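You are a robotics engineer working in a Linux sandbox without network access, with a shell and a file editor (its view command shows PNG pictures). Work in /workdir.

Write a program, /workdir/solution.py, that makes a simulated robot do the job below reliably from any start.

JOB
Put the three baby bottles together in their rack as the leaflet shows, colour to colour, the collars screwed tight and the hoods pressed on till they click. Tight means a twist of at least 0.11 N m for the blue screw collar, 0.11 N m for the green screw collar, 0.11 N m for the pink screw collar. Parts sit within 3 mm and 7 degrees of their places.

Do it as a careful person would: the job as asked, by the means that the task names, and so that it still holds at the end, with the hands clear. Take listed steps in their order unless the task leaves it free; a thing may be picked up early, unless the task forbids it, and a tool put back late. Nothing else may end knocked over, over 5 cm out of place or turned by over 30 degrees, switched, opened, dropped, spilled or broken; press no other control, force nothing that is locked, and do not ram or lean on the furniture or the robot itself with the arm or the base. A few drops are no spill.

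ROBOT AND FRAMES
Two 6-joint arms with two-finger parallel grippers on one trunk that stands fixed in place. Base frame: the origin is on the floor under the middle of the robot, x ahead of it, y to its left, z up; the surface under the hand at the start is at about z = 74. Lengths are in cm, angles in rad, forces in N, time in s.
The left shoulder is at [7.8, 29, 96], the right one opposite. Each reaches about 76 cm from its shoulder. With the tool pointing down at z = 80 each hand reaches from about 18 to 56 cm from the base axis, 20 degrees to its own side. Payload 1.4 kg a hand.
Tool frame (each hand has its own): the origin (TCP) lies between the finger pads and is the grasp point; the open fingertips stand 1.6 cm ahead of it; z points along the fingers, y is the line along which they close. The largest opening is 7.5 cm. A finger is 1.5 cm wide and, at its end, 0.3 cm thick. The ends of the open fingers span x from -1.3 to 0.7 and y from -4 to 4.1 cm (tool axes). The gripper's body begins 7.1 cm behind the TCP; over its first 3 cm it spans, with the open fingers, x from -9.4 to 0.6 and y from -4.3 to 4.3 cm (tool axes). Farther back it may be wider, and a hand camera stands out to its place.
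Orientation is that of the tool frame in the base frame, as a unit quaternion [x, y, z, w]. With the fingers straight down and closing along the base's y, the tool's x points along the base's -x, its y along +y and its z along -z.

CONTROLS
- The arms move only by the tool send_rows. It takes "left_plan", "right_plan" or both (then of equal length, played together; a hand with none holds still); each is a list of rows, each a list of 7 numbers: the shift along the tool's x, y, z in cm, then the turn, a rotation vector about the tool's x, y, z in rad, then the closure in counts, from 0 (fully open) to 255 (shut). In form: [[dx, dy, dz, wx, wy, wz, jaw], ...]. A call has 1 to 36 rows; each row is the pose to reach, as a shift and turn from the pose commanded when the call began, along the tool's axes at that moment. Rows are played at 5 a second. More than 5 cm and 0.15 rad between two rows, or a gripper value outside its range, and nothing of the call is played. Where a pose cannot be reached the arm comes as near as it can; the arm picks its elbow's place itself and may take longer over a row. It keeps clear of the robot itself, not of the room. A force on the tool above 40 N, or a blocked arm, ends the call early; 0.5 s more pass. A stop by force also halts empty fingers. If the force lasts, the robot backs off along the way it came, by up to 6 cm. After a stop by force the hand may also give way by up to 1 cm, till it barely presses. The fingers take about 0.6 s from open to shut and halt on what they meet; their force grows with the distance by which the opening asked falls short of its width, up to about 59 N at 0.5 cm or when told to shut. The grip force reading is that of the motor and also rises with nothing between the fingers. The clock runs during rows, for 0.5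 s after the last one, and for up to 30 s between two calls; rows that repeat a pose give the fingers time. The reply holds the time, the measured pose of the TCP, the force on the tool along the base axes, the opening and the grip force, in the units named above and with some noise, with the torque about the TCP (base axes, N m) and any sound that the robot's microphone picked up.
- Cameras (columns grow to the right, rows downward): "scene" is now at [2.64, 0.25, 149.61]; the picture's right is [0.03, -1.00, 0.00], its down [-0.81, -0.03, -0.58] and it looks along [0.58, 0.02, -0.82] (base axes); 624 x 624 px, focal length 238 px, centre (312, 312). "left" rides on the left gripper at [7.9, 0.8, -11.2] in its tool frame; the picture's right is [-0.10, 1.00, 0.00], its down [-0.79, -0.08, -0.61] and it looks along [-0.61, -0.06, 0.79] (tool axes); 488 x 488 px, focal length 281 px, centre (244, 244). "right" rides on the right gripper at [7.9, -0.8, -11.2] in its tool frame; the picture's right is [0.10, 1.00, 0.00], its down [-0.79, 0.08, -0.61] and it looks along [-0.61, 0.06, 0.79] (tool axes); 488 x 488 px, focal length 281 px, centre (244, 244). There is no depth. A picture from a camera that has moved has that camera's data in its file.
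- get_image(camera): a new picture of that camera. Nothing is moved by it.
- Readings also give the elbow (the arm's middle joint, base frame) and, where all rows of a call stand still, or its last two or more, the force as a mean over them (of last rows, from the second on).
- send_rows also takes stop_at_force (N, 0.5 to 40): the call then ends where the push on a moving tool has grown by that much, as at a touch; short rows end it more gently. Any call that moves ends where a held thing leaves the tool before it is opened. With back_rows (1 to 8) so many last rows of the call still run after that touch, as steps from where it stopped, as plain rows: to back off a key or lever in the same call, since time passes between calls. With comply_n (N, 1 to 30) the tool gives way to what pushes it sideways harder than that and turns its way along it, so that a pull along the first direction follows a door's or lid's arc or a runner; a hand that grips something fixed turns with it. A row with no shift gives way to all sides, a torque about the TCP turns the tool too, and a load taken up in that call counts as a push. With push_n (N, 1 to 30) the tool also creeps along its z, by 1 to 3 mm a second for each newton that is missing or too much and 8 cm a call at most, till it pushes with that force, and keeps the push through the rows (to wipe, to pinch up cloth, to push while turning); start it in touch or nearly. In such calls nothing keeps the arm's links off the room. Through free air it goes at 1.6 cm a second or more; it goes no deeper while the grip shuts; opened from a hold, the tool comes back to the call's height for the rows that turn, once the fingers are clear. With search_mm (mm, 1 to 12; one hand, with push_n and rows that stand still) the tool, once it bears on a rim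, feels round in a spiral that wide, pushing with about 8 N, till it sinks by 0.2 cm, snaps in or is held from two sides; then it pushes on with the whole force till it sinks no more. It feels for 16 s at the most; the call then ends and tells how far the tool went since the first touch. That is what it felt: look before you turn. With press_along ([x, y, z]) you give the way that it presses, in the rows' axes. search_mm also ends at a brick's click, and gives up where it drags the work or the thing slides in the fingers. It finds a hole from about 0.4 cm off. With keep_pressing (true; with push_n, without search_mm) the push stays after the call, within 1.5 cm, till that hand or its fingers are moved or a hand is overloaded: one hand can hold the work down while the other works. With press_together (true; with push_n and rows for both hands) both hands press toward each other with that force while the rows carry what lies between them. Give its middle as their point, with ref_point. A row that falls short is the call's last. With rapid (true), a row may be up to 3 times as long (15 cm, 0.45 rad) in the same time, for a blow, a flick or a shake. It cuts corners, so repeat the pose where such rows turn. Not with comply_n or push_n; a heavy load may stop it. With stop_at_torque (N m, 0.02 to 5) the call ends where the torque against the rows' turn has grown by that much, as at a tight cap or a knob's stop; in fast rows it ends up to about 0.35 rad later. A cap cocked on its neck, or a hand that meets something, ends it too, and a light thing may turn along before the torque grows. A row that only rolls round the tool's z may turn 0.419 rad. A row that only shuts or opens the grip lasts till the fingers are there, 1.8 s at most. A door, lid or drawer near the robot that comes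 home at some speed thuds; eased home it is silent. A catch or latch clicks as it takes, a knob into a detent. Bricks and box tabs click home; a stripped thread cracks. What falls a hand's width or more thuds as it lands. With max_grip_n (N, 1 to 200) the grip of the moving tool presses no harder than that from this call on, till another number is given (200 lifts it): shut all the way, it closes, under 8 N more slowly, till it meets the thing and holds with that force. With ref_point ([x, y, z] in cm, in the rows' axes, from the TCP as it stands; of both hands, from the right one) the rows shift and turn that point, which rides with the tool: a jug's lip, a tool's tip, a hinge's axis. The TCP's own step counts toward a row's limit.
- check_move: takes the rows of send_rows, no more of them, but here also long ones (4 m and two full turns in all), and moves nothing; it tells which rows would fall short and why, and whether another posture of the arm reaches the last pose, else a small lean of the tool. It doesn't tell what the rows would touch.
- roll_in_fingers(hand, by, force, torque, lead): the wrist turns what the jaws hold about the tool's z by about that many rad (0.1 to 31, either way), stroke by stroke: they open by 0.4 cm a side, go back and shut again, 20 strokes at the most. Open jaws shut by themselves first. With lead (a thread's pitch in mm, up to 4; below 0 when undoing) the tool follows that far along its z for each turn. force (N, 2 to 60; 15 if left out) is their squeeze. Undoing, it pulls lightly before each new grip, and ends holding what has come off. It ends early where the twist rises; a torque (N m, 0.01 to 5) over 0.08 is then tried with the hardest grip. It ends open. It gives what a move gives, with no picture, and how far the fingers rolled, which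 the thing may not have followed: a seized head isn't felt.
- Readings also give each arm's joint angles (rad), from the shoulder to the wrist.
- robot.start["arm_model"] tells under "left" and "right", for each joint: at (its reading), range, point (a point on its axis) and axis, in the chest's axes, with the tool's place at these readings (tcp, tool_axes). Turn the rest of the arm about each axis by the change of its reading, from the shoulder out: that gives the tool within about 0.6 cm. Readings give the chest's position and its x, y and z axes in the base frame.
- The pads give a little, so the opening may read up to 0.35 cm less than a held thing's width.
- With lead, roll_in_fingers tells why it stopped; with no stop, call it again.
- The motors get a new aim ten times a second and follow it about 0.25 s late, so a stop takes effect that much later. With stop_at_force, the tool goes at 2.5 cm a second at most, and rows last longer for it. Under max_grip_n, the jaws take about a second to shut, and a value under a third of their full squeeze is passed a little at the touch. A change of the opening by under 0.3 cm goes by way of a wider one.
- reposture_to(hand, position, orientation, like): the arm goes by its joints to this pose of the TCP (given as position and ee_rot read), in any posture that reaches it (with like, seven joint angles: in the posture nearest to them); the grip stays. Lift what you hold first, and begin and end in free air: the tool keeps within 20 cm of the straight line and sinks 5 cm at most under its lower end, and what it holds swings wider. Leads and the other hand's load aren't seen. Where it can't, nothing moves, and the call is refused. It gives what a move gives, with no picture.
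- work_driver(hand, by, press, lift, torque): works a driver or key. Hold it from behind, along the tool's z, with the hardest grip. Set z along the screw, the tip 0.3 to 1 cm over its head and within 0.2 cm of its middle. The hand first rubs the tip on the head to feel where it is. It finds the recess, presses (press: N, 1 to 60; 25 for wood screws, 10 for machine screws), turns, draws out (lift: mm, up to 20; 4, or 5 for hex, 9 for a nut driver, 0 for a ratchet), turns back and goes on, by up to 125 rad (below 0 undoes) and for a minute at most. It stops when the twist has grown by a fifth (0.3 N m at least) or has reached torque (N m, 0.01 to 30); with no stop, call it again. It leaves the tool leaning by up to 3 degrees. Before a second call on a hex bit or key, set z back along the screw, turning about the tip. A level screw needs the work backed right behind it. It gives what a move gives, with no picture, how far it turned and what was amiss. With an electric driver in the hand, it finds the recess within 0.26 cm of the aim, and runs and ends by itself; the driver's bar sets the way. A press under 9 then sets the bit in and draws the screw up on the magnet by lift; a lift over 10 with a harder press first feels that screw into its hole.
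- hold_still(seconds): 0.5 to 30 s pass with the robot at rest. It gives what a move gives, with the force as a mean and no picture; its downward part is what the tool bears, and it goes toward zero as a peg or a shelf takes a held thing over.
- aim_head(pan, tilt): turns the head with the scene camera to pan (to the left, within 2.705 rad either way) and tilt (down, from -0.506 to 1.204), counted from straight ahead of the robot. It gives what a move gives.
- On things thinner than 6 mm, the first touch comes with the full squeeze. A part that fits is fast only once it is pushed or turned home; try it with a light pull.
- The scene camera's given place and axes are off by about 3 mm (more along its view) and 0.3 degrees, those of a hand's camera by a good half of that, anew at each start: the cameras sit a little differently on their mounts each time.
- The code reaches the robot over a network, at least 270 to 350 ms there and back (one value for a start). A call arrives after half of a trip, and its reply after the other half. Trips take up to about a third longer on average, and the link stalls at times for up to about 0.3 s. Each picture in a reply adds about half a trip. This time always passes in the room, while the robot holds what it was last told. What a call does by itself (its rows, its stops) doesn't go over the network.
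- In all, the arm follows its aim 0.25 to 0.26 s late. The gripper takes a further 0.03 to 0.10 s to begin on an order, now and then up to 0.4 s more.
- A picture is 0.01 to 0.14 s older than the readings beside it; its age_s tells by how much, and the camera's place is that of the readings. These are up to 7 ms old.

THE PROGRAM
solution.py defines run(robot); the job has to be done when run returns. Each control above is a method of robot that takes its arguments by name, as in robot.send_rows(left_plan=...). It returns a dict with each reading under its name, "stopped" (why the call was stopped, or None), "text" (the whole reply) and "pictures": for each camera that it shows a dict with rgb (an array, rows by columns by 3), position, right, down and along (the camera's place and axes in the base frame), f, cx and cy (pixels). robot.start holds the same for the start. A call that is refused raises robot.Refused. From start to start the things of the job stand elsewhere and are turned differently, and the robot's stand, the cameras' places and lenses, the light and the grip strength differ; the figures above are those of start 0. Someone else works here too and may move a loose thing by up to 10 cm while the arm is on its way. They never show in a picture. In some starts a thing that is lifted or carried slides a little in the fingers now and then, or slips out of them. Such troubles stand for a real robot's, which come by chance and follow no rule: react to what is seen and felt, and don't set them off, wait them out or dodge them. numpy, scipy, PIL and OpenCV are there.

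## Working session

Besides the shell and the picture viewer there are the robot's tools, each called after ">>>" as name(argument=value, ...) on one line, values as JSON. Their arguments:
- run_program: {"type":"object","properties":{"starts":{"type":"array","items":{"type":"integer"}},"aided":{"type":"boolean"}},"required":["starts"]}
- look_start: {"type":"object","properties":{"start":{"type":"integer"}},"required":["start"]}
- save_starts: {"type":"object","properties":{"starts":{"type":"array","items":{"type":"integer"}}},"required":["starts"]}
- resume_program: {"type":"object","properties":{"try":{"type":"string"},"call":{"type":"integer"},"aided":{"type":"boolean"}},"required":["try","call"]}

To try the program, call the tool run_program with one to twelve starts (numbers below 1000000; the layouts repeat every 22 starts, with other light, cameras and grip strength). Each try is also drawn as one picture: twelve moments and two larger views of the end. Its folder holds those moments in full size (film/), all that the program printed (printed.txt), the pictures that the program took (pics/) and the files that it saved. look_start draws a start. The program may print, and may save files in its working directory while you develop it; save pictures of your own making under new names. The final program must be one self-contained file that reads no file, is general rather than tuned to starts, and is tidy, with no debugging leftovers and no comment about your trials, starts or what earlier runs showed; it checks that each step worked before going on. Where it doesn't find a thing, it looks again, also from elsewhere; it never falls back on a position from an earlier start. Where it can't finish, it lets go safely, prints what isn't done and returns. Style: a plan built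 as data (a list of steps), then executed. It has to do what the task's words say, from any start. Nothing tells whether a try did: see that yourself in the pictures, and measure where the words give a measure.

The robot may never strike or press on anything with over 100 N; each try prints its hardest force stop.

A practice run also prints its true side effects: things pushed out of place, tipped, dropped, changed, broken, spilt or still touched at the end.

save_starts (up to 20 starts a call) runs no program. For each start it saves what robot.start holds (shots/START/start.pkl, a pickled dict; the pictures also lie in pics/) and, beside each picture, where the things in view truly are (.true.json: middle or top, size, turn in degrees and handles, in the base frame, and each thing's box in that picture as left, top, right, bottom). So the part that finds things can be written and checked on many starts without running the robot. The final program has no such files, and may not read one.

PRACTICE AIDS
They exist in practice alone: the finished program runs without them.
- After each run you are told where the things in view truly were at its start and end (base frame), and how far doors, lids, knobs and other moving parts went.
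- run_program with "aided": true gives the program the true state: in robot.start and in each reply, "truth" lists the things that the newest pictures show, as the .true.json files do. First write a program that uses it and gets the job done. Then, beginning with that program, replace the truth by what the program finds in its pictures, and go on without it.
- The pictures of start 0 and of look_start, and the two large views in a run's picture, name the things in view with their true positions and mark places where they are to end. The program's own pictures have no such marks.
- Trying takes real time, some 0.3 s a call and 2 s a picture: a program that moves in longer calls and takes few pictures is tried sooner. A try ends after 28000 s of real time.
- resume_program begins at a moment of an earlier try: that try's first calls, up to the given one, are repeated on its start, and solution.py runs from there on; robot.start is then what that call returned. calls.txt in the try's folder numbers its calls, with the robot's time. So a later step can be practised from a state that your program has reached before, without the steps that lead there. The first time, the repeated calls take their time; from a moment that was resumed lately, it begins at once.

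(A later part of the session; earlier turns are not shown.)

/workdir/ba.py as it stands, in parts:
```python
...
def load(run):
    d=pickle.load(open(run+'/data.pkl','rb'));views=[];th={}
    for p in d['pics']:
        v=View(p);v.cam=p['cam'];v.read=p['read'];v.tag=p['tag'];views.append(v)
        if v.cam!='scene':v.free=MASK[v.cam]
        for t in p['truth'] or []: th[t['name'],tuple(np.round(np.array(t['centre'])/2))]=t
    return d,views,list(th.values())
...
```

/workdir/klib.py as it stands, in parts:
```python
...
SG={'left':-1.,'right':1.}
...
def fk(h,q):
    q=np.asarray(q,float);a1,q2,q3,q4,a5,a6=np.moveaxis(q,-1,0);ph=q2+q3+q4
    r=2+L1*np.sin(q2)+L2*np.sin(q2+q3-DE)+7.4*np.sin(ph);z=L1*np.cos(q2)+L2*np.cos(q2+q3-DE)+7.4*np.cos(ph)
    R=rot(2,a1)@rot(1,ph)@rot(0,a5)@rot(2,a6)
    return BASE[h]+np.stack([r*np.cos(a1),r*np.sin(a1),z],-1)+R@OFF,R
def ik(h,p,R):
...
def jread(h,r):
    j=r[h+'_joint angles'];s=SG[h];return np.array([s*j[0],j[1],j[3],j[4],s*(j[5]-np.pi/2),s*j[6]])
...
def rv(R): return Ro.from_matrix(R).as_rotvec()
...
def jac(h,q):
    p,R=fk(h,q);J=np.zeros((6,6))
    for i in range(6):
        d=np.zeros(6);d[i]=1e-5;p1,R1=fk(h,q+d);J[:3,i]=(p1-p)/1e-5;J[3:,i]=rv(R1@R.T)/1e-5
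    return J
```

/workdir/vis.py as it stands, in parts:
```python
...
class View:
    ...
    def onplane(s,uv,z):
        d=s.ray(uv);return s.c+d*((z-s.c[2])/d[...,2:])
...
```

View /workdir/tmp/a.png

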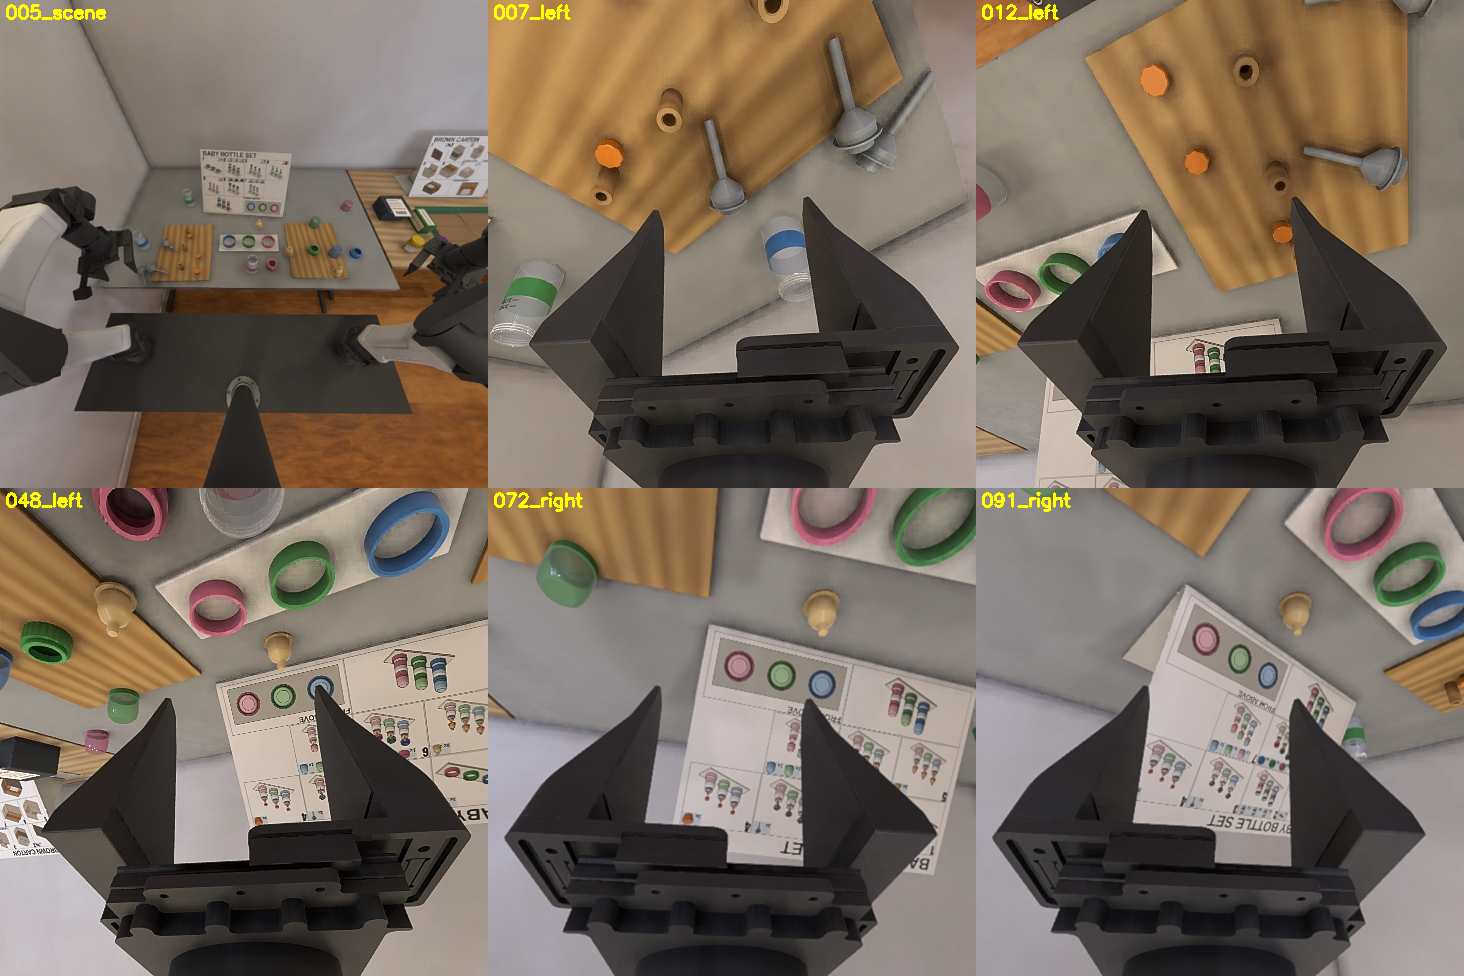

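```bash
cd /workdir && head -12 runs/005_start0/calls.txt | cut -c1-220; cat > tmp/k3.py <<'E'
import sys;sys.path.insert(0,'/workdir')
from klib import *
for s in (0,2,4,10):
  d=pickle.load(open(f'runs/005_start{s}/data.pkl','rb'))
  for h in SG:
    E=[];T=[];Q=[];D=[];prev=None
    for l in d['log']:
        if l['h']!=h or l['r']['stopped']:continue
        r=l['r'];p=np.array(r[h+'_position']);R=Ro.from_quat(r[h+'_ee_rot']).as_matrix();q=ik(h,p,R)[0]
        J=jac(h,q);tau=J[:3].T@np.array(r[h+'_wrist_force'])/100+J[3:].T@np.array(r[h+'_wrist_torque'])
        E.append(l['q'][-1]-q);T.append(tau);Q.append(q)
    E=np.array(E);T=np.array(T)
    print(s,h,len(E),'K',np.array([np.polyfit(E[:,j],T[:,j],1)[0] for j in range(6)]),'off',np.array([np.polyfit(E[:,j],T[:,j],1)[1] for j in range(6)]),'cc',np.array([np.corrcoef(E[:,j],T[:,j])[0,1] for j in range(6)]))
print(r.keys());print(r['text'])
E
python3 tmp/k3.py
```

```text
1 2.1 s send_rows
2 5.1 s send_rows
3 6.6 s aim_head
4 6.9 s get_image
5 9.8 s send_rows
6 10.1 s get_image
7 15.1 s send_rows
8 15.4 s get_image
9 18.7 s send_rows
10 19.0 s get_image
11 22.0 s send_rows
12 22.3 s get_image
0 left 37 K [  6.43  42.88 -76.14  28.02   0.34  -7.89] off [-0.11  0.71 -0.5   0.1   0.01 -0.03] cc [ 0.06  0.79 -0.7   0.43  0.04 -0.43]
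0 right 37 K [-24.98  31.08 -71.58  37.22  -4.09  -5.71] off [ 0.1   0.13  0.9   1.2  -0.03  0.01] cc [-0.41  0.48 -0.66  0.43 -0.38 -0.62]
2 left 37 K [-21.82  34.9  -96.11  61.71  -3.16  -7.59] off [-0.02  0.83  0.39  0.51  0.02 -0.04] cc [-0.32  0.66 -0.74  0.56 -0.3  -0.42]
2 right 37 K [-28.    28.67 -99.11  58.44  -7.62  -5.7 ] off [ 0.13  0.34  1.21  1.38 -0.06  0.03] cc [-0.37  0.42 -0.74  0.51 -0.56 -0.55]
4 left 37 K [  -4.28   43.29 -102.38   56.28   -3.28   -7.7 ] off [-0.06  0.68 -0.77  0.17  0.02 -0.04] cc [-0.04  0.77 -0.88  0.59 -0.29 -0.42]
4 right 37 K [ -31.8    33.06 -107.03   48.03   -5.68   -5.14] off [ 0.16  0.21  0.95  1.17 -0.02  0.02] cc [-0.51  0.54 -0.86  0.61 -0.47 -0.53]
10 left 37 K [ -25.9    35.85 -118.44   63.57   -3.2    -6.42] off [ 0.    0.89 -0.36  0.31 -0.   -0.03] cc [-0.22  0.76 -0.92  0.65 -0.35 -0.38]
10 right 37 K [ -39.53   37.51 -105.39   55.41   -7.13   -4.83] off [ 0.13  0.13 -0.13  0.77 -0.07  0.03] cc [-0.49  0.58 -0.92  0.65 -0.61 -0.42]
dict_keys(['stopped', 'text', 'time', 'left_position', 'left_ee_rot', 'left_wrist_force', 'left_wrist_torque', 'left_grip_width', 'left_grasp_force', 'left_joint angles', 'left_elbow', 'right_position', 'right_ee_rot', 'right_wrist_force', 'right_wrist_torque', 'right_grip_width', 'right_grasp_force', 'right_joint angles', 'right_elbow', "right joints allow a turn about the tool's z of", 'chest position', 'chest axes', 'head pan, tilt', 'truth'])
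time: 147.0
left_position: [24.12, 36.05, 99.86]
left_ee_rot: [-0.165, 0.982, 0.019, 0.086]
left_wrist_force: [0.5, -0.9, -1.5]
left_wrist_torque: [0.1, -0.04, 0.08]
left_grip_width: 7.52
left_grasp_force: 0.1
left_joint angles: [-0.316, -0.3, 0.0, 1.99, 1.278, 1.581, 0.016]
left_elbow: [0.36, 28.01, 121.3]
right_position: [22.6, -49.0, 99.99]
right_ee_rot: [0.413, 0.905, -0.048, 0.088]
right_wrist_force: [2.9, -3.5, 2.8]
right_wrist_torque: [-0.12, -0.09, -0.1]
right_grip_width: 7.54
right_grasp_force: 0.0
right_joint angles: [-0.843, -0.093, 0.0, 1.819, 1.213, 1.588, 0.009]
right_elbow: [5.74, -29.57, 122.52]
right joints allow a turn about the tool's z of: [2.094, -2.094]
chest position: [0.02, -0.01, 96.01]
chest axes: [[1.0, 0.0, 0.0], [0.0, 1.0, 0.0], [0.0, 0.0, 1.0]]
head pan, tilt: [0.0, 1.002]
```

```bash
cd /workdir && cat > tmp/k3.py <<'E'
import sys;sys.path.insert(0,'/workdir')
from klib import *
from scipy.optimize import least_squares
E=[];W=[];Js=[];Q=[]
for s in (0,2,4,10):
  d=pickle.load(open(f'runs/005_start{s}/data.pkl','rb'))
  for l in d['log']:
        h=l['h']
        if l['r']['stopped']:continue
        r=l['r'];p=np.array(r[h+'_position']);R=Ro.from_quat(r[h+'_ee_rot']).as_matrix();q=ik(h,p,R)[0]
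        J=jac(h,q);J[:3]/=100;Js.append(J);E.append(l['q'][-1]-q);W.append(np.r_[r[h+'_wrist_force'],r[h+'_wrist_torque']]);Q.append(q)
E,W,Js,Q=map(np.array,(E,W,Js,Q))
T=np.einsum('nij,ni->nj',Js,W)
np.set_printoptions(precision=2)
A=np.c_[E,np.ones(len(E))];c=np.linalg.lstsq(A,T,rcond=None)[0];print(c.T,(T-A@c).std(0),T.std(0))
for n in range(0,16):print(E[n]*1e3,W[n],T[n])
def model(x,kind):
    tau=-E*x[:6]
    if kind==0: return np.array([np.linalg.solve(J@J.T+np.diag([x[6]**2]*3+[x[7]**2]*3),J@t) for J,t in zip(Js,tau)])
for k in (0,):
    f=lambda x:((model(x,k)-W)/[1,1,1,.05,.05,.05]).ravel()
    o=least_squares(f,[80,80,80,10,10,10,.05,.05],loss='soft_l1');print(o.x,(model(o.x,k)-W).std(0),W.std(0))
E
python3 tmp/k3.py
```

```text
[[-23.04  -1.31  -1.34  -4.58  -3.45   1.51   0.04]
 [  1.46  12.83 -29.78  11.37  16.98 -18.65   0.36]
 [ 10.89  59.05 -46.27   6.08  16.31 -16.37   0.35]
 [  7.17  63.92 -19.22   8.5   17.3  -19.88   0.39]
 [ 12.33  -0.53   0.17   1.1   -5.2    1.93  -0.02]
 [  2.56  -2.14  -2.04  -3.22  -5.11  -2.31  -0.01]] [0.41 0.74 1.21 0.92 0.12 0.2 ] [0.43 1.26 2.46 2.02 0.14 0.24]
[ -0.77  -9.16  13.64 -22.72   2.98  26.01] [ 2.3   0.8   3.1  -0.03  0.06  0.07] [ 0.08 -0.35 -1.2  -0.51 -0.   -0.07]
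[ -1.13 -18.09   7.43  11.26 -11.31 -24.02] [ 3.8  -4.3   3.5   0.01 -0.06 -0.13] [-0.13 -0.61 -2.2  -1.43 -0.02  0.14]
[ -5.31  17.3  -31.18  -0.6  -15.19 -27.13] [-7.5   1.1  -1.9  -0.1   0.03 -0.1 ] [ 0.33  1.17  2.73  1.88 -0.09  0.39]
[ -5.88  19.05 -10.64  10.66  15.52  17.39] [-13.3    4.1   -3.8    0.01  -0.06   0.09] [-0.81  2.01  3.9   3.39  0.06 -0.59]
[  4.37 -24.53   9.67  -8.55 -13.89 -20.7 ] [ 7.5  -2.6   0.7  -0.05  0.03 -0.07] [-0.5  -0.6  -2.37 -1.87  0.26  0.04]
[  1.66 -19.26 -43.16   4.59  14.23  18.45] [ 0.3  -0.5  -3.    0.09  0.06  0.1 ] [ 0.02  1.29  0.82  0.07 -0.03 -0.1 ]
[  0.07 -19.59 -38.52  33.91  14.21  11.37] [-1.2  -1.3  -3.9  -0.02 -0.08  0.11] [-0.65  1.53  1.1   0.11  0.22 -0.16]
[  0.59 -15.79 -37.69  33.41  10.2   10.04] [-0.5  -0.2  -4.2  -0.05 -0.06  0.1 ] [-0.1   1.65  1.22  0.16  0.04 -0.12]
[  1.48 -17.23  -2.48  -6.2   10.14  10.46] [ 6.9  -5.8   2.8   0.12  0.05  0.11] [ 0.07 -1.04 -2.85 -2.18 -0.07  0.13]
[ -0.2  -20.52   2.14 -13.91   9.59   9.57] [ 7.3  -5.5   2.    0.07  0.05  0.14] [ 0.3  -0.83 -2.76 -2.2  -0.12  0.11]
[  2.92  -8.78 -17.47   2.92  10.97  13.57] [ 1.6  -2.9  -0.5   0.05  0.03  0.08] [-0.45  0.23 -0.56 -0.67  0.16 -0.05]
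[  6.57   1.03 -32.99   8.75  11.58  12.65] [-3.9   1.4  -2.6   0.03 -0.07  0.08] [-0.52  1.08  1.7   1.02  0.14 -0.2 ]
[  7.98  10.72 -27.8   14.47  10.49  13.48] [-6.8   2.6  -3.5   0.05 -0.04  0.1 ] [-0.89  1.49  2.73  1.83  0.28 -0.34]
[ -3.77  15.75  -3.57   4.24 -15.02 -16.63] [-9.5   9.5  -3.7  -0.08 -0.02 -0.13] [ 0.49  1.87  3.6   3.31 -0.04  0.36]
[  1.62 -21.17  11.65 -13.41  13.36  17.35] [ 6.8  -3.7   1.2   0.09  0.06  0.11] [ 0.14 -0.55 -2.53 -1.8  -0.01  0.17]
[  3.6   39.33 -63.32  41.52  -9.82 -15.73] [-10.9    8.7   -5.7   -0.07  -0.09  -0.12] [ 0.44  2.49  4.35  3.52 -0.12  0.1 ]
[ 67.64  -6.82  35.52  -2.69 -28.78  -2.29  -0.    18.11] [6.83 3.51 2.39 0.07 0.09 0.09] [7.46 3.83 2.85 0.07 0.09 0.09]
```

```bash
cd /workdir && cat tmp/e2.py; python3 tmp/e2.py 2>&1 | tail -40; cat runs/005_start0/pics/007_left.json
```

```text
import sys; sys.path.insert(0,'/workdir')
from ba import *
scenes=pickle.load(open('tmp/scenes2.pkl','rb'))
for si,h in((0,'left'),(2,'left'),(2,'right')):
    views,B=scenes[si];L=[]
    for v in views:
        if v.cam==h and v.np>190:
            p=np.array(v.read[h+'_position']);Rt=Ro.from_quat(v.read[h+'_ee_rot']).as_matrix();dR=v.R@v.R0.T
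            q=ik(h,p,Rt)[0];e=np.r_[v.c+dR@(p-v.c0)-p,rv(dR)];J=jac(h,q)
            com=p+Rt@np.array([-4.4,0,-11]);g=-(J[:3]+np.cross(J[3:].T,com-p).T)[2]
            L.append((q[4],f"q {q} dq {np.degrees(np.linalg.solve(J,e)).round(1)} wrist {np.degrees(np.linalg.solve(J[3:,3:],e[3:])).round(1)} dp {rot(2,-q[0])@e[:3]} g45 {g[3:5].round(1)}"))
    print(si,h);print('\n'.join(x[1] for x in sorted(L)))
q [-0.75  0.81  0.81  1.1  -0.26 -0.41] dq [  0.9   6.3 -10.2   9.7  -1.2   1.1] wrist [ 6.  -1.6  0.3] dp [-0.81  1.27 -0.98] g45 [5.2 1.3]
q [-0.45  0.03  2.05  0.63 -0.23 -0.48] dq [ 1.7  4.  -3.5  4.8  0.3  2.2] wrist [ 5.6 -0.4  0.6] dp [-0.49  1.04 -0.85] g45 [5.4 1.2]
q [ 0.01  0.45  1.56  0.99 -0.18 -0.92] dq [ 0.3  4.2 -5.6  6.4  0.1  0.4] wrist [5.1 0.1 0.1] dp [-0.29  0.19 -0.32] g45 [1.7 1. ]
q [-0.3   0.41  1.42  1.24 -0.11 -0.91] dq [ 1.3  4.6 -5.6  5.9 -0.2  1.7] wrist [ 5.1 -0.3  0.4] dp [-0.22  0.98 -0.35] g45 [0.9 0.6]
q [-0.14  0.25  1.64  1.12 -0.07 -0.46] dq [ 0.6  4.1 -4.4  5.1  0.1  0.9] wrist [4.8 0.  0.3] dp [-0.21  0.39 -0.26] g45 [1.7 0.4]
q [-0.14  0.25  1.65  1.13 -0.07 -0.45] dq [ 0.7  4.5 -4.8  5.4  0.2  1.1] wrist [5.2 0.1 0.4] dp [-0.18  0.4  -0.28] g45 [1.4 0.4]
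q [-0.6   0.7   0.95  1.08 -0.    0.08] dq [  0.1   8.4 -14.1  12.2  -1.8   0.5] wrist [ 6.6 -1.9  0.4] dp [-0.16  0.63 -0.65] g45 [5.3 0. ]
q [-0.19  0.47  1.5   1.09  0.02  0.08] dq [ 0.6  4.5 -5.5  6.1  0.1  1. ] wrist [5.  0.1 0.5] dp [-0.21  0.41 -0.28] g45 [ 1.1 -0.1]
q [-0.69  0.46  1.42  0.98  0.15  0.59] dq [-0.1  5.1 -6.1  6.8 -1.4  0.2] wrist [ 5.8 -1.4  0.3] dp [-0.27  0.37 -0.94] g45 [ 3.7 -0.8]
q [-0.68  0.46  1.36  0.98  0.16  0.61] dq [ 0.4  4.5 -5.   6.  -1.   1. ] wrist [ 5.4 -1.1  0.7] dp [-0.4   0.62 -1.09] g45 [ 4.3 -0.9]
q [0.03 0.45 1.46 0.74 0.35 0.45] dq [ 0.3  4.7 -8.9  5.4  0.7  0.6] wrist [1.1 0.6 0.3] dp [1.67 0.1  0.76] g45 [ 5.9 -1.7]
q [-0.42  0.12  1.91  0.85  0.41  1.06] dq [ 0.7  4.9 -7.4  9.6 -0.5  0.8] wrist [ 6.8 -0.7  0.1] dp [-0.38  0.59  0.25] g45 [ 3.2 -2.2]
q [-0.34  0.89  0.68  1.29  0.44  1.13] dq [ -0.6  11.8 -22.2  16.6  -2.1   0.1] wrist [ 6.4 -1.9  0.7] dp [-0.24  0.07 -0.44] g45 [ 3.6 -2.3]
q [-0.34  0.95  0.58  1.28  0.45  1.14] dq [ -0.7  12.3 -23.7  17.7  -2.8   0.3] wrist [ 6.5 -2.6  1. ] dp [-0.61  0.17 -0.59] g45 [ 4.1 -2.3]
q [-0.33  0.78  0.9   1.13  0.5   1.  ] dq [ -0.6   7.1 -13.1  11.4  -2.4   0.4] wrist [ 5.7 -2.2  1. ] dp [-0.17  0.19 -0.38] g45 [ 3.9 -2.6]
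2 left
q [-0.93  0.47  1.35  0.85 -0.49 -0.74] dq [0.6 0.6 0.2 1.7 0.4 0.4] wrist [ 2.8  0.1 -0.2] dp [-0.77  0.42 -0.84] g45 [5.6 2.4]
q [-0.9   0.53  1.34  0.7  -0.33 -0.52] dq [ 0.1  1.2 -1.1  3.  -0.5 -0.3] wrist [ 3.1 -0.6 -0.4] dp [-0.75  0.23 -0.81] g45 [6.9 1.5]
q [-0.75  0.8   0.84  1.08 -0.26 -0.41] dq [ 0.7  2.9 -5.1  5.4  0.   0. ] wrist [ 3.4 -0.3 -0.6] dp [-0.56  0.64 -0.34] g45 [5.2 1.3]
q [-0.45  0.03  2.05  0.64 -0.24 -0.48] dq [1.1 0.4 0.2 1.3 0.8 0.5] wrist [ 2.1  0.3 -0.6] dp [-0.69  0.47 -0.49] g45 [5.3 1.2]
q [-0.31  0.39  1.43  1.24 -0.11 -0.91] dq [ 0.5  1.5 -2.   2.7  0.3 -0.2] wrist [ 2.3  0.3 -0.7] dp [-0.27  0.23 -0.02] g45 [1.  0.6]
q [-0.14  0.26  1.64  1.14 -0.07 -0.45] dq [ 0.8  0.9 -1.3  2.3  1.   0.2] wrist [ 2.   0.9 -0.6] dp [-0.42  0.18  0.13] g45 [1.4 0.4]
q [-0.15  0.26  1.63  1.12 -0.07 -0.45] dq [ 0.8  1.  -1.2  2.2  1.   0.3] wrist [ 2.   0.9 -0.5] dp [-0.39  0.19  0.05] g45 [1.6 0.4]
q [-0.19  0.47  1.5   1.09  0.02  0.08] dq [ 0.9  1.6 -2.3  3.   0.9  0.5] wrist [ 2.2  0.8 -0.5] dp [-0.25  0.37  0.08] g45 [ 1.1 -0.1]
q [-0.69  0.46  1.41  0.99  0.15  0.58] dq [-0.6  1.8 -1.7  2.4 -2.  -1.2] wrist [ 2.6 -1.9 -0.6] dp [-0.38  0.1  -0.57] g45 [ 3.6 -0.8]
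q [-0.68  0.46  1.36  1.    0.16  0.6 ] dq [-0.   2.1 -3.1  3.8 -0.8 -0.4] wrist [ 2.8 -0.8 -0.3] dp [-0.33  0.19 -0.17] g45 [ 4.1 -0.8]
q [-0.43  0.13  1.91  0.85  0.4   1.05] dq [0.6 0.5 0.3 0.8 0.1 0.3] wrist [ 1.4 -0.1 -0.4] dp [-0.5   0.36 -0.52] g45 [ 3.2 -2.1]
q [-0.34  0.87  0.72  1.25  0.44  1.12] dq [ 0.1  3.6 -7.2  5.6 -0.9 -0.2] wrist [ 2.  -0.9 -0.3] dp [-0.1   0.36  0.  ] g45 [ 3.7 -2.3]
q [-0.34  0.96  0.55  1.33  0.45  1.14] dq [  0.5   5.5 -10.5   7.4  -0.2   0.2] wrist [ 2.2 -0.4 -0.3] dp [-0.14  0.56 -0.19] g45 [ 3.7 -2.3]
q [-0.33  0.78  0.92  1.12  0.5   1.  ] dq [-0.1  2.  -4.3  4.2 -1.2 -0.3] wrist [ 1.9 -1.2 -0.2] dp [-0.2   0.26  0.12] g45 [ 3.9 -2.6]
2 right
q [ 0.57  0.41  1.58  0.91 -0.22 -0.57] dq [ 0.8 -1.5  2.4 -1.3  2.3  0.5] wrist [-0.3  2.1 -0.3] dp [-0.53 -0.06 -0.11] g45 [3.2 1.2]
q [ 0.56  0.45  1.53  0.95 -0.22 -0.57] dq [ 1.1 -1.   1.1 -0.1  2.4  1. ] wrist [ 0.2  2.2 -0.1] dp [-0.47  0.13  0.13] g45 [2.8 1.2]
q [ 0.14  0.35  1.68  0.79 -0.21 -0.65] dq [ 0.2 -0.3 -0.4  1.5  1.2 -0. ] wrist [ 0.9  1.2 -0.2] dp [-0.4  -0.23  0.27] g45 [4.  1.1]
q [ 0.4   0.84  0.93  1.18 -0.01 -0.11] dq [ 0.1 -0.2 -0.2  1.2  0.8 -0.1] wrist [ 0.7  0.8 -0.2] dp [-0.37 -0.16  0.29] g45 [2.6 0.1]
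q [0.21 0.36 1.76 0.77 0.02 0.09] dq [ 0.6 -1.   0.9  0.4  1.   0.2] wrist [ 0.3  0.8 -0.3] dp [-0.54  0.1   0.22] g45 [ 3.3 -0.1]
q [ 0.45  0.13  2.17  0.08  0.02 -0.04] dq [ 0.4 -1.7  2.4 -0.6  1.7 -0. ] wrist [ 0.1  1.5 -0.3] dp [-0.94 -0.23 -0.18] g45 [ 9.  -0.1]
q [0.75 0.56 1.32 1.01 0.09 0.38] dq [ 0.8 -0.8  0.8  0.8  1.9  0.5] wrist [ 0.7  1.7 -0.3] dp [-0.61  0.08  0.17] g45 [ 3.2 -0.5]
q [0.75 0.59 1.28 1.04 0.09 0.39] dq [ 0.9 -0.8  0.7  0.9  1.9  0.6] wrist [ 0.7  1.7 -0.3] dp [-0.6   0.19  0.2 ] g45 [ 3.1 -0.5]
q [0.78 0.25 1.77 0.54 0.14 0.25] dq [ 0.6 -1.3  1.9  0.1  1.7 -0.1] wrist [ 0.6  1.3 -0.6] dp [-0.94 -0.03 -0.18] g45 [ 7.1 -0.7]
{"position": [38.28, 22.13, 99.41], "right": [-0.754, 0.6563, 0.026], "down": [0.4322, 0.4659, 0.7721], "along": [0.4946, 0.5934, -0.6349], "f": 280.8, "cx": 244.0, "cy": 244.0, "age_s": 0.028}
```

```bash
cd /workdir && cat > tmp/g2.py <<'E'
import sys;sys.path.insert(0,'/workdir')
from klib import *
from vis import *
import glob,json
for s in (0,1,2,3,5,8):
    d=pickle.load(open(f'shots/{s}/start.pkl','rb'))
    for h in SG:
        v=View(d['pictures'][h]);p,R=fk(h,jread(h,d));print(s,h,((v.c-p)@R).round(2),rv(R.T@v.R).round(3),(p-d[h+'_position']).round(2))
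d=pickle.load(open('runs/005_start0/data.pkl','rb'));v=View(d['pics'][0])
for z in (88,89,90):print(z,[v.onplane(np.array(u)*624/488,z) for u in ((108,313),(390,314),(75,411),(411,412))])
am=d['start']['arm_model'];print(am['left'])
E
python3 tmp/g2.py; ls runs/005_start0/film; python3 -c "
import cv2
im=cv2.imread('runs/005_start0/film.png');print(im.shape)"
```

```text
0 left [  7.96   0.75 -11.34] [-0.49 -0.55  1.6 ] [-0.    0.   -0.01]
0 right [  7.99  -0.75 -11.18] [-0.53 -0.48  1.42] [-0.   -0.03  0.01]
1 left [  7.88   0.7  -11.29] [-0.49 -0.55  1.6 ] [0.02 0.   0.  ]
1 right [  7.9   -0.85 -11.21] [-0.53 -0.48  1.42] [0.01 0.02 0.  ]
2 left [  7.86   0.84 -11.34] [-0.5  -0.55  1.6 ] [-0.03  0.01 -0.06]
2 right [  7.83  -0.73 -11.27] [-0.53 -0.48  1.41] [-0.07  0.01 -0.04]
3 left [  7.91   0.84 -11.33] [-0.5  -0.55  1.6 ] [-0.04 -0.01 -0.  ]
3 right [  7.86  -0.65 -11.23] [-0.53 -0.49  1.42] [-0.03  0.   -0.03]
5 left [  7.83   0.77 -11.28] [-0.5  -0.55  1.6 ] [-0.03 -0.01 -0.  ]
5 right [  7.82  -0.82 -11.21] [-0.54 -0.48  1.42] [-0.04 -0.04 -0.01]
8 left [  7.96   0.78 -11.3 ] [-0.5  -0.55  1.6 ] [ 0.01  0.01 -0.  ]
8 right [  7.89  -0.72 -11.18] [-0.54 -0.48  1.42] [-0.03  0.01  0.02]
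88 [array([15.57, 42.87, 88.  ]), array([ 15.29, -46.15,  88.  ]), array([-7.75, 41.87, 88.  ]), array([ -7.92, -41.48,  88.  ])]
89 [array([15.36, 42.17, 89.  ]), array([ 15.08, -45.39,  89.  ]), array([-7.59, 41.19, 89.  ]), array([ -7.75, -40.81,  89.  ])]
90 [array([15.14, 41.47, 90.  ]), array([ 14.87, -44.64,  90.  ]), array([-7.42, 40.5 , 90.  ]), array([ -7.59, -40.13,  90.  ])]
{'at': [0.4969, 0.19879, 0.0, 1.55963, 1.38213, 1.55875, 0.48607], 'range': [[-2.58309, 3.01942], [-1.53589, 2.05949], [0.0, 0.0], [0.03491, 3.05433], [-1.53589, 1.53589], [0.03491, 3.10669], [-2.05949, 2.05949]], 'point': [[6.0, 30.0, -4.09], [7.76, 29.04, 0.0], [7.76, 29.04, 0.0], [12.34, 26.56, 25.88], [34.48, 14.55, 27.21], [37.96, 12.67, 19.81], [34.47, 14.51, 16.28]], 'axis': [[0.0, 0.0, -1.0], [0.4767, 0.879, 0.0], [0.0, 0.0, 0.0], [0.4767, 0.879, 0.0], [0.4767, 0.879, 0.0], [0.879, -0.4767, 0.0011], [0.0047, 0.011, 0.9999]], 'slides': [False, False, False, False, False, False, False], 'tcp': [30.01, 14.41, 3.2], 'tool_axes': [[-0.9999, 0.011, 0.0046], [0.0109, 0.9999, -0.0111], [-0.0047, -0.011, -0.9999]]}
00_0s.png
01_7s.png
02_28s.png
03_40s.png
04_52s.png
05_65s.png
06_82s.png
07_95s.png
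08_106s.png
09_120s.png
10_145s.png
11_152s.png
(1000, 1280, 3)
```

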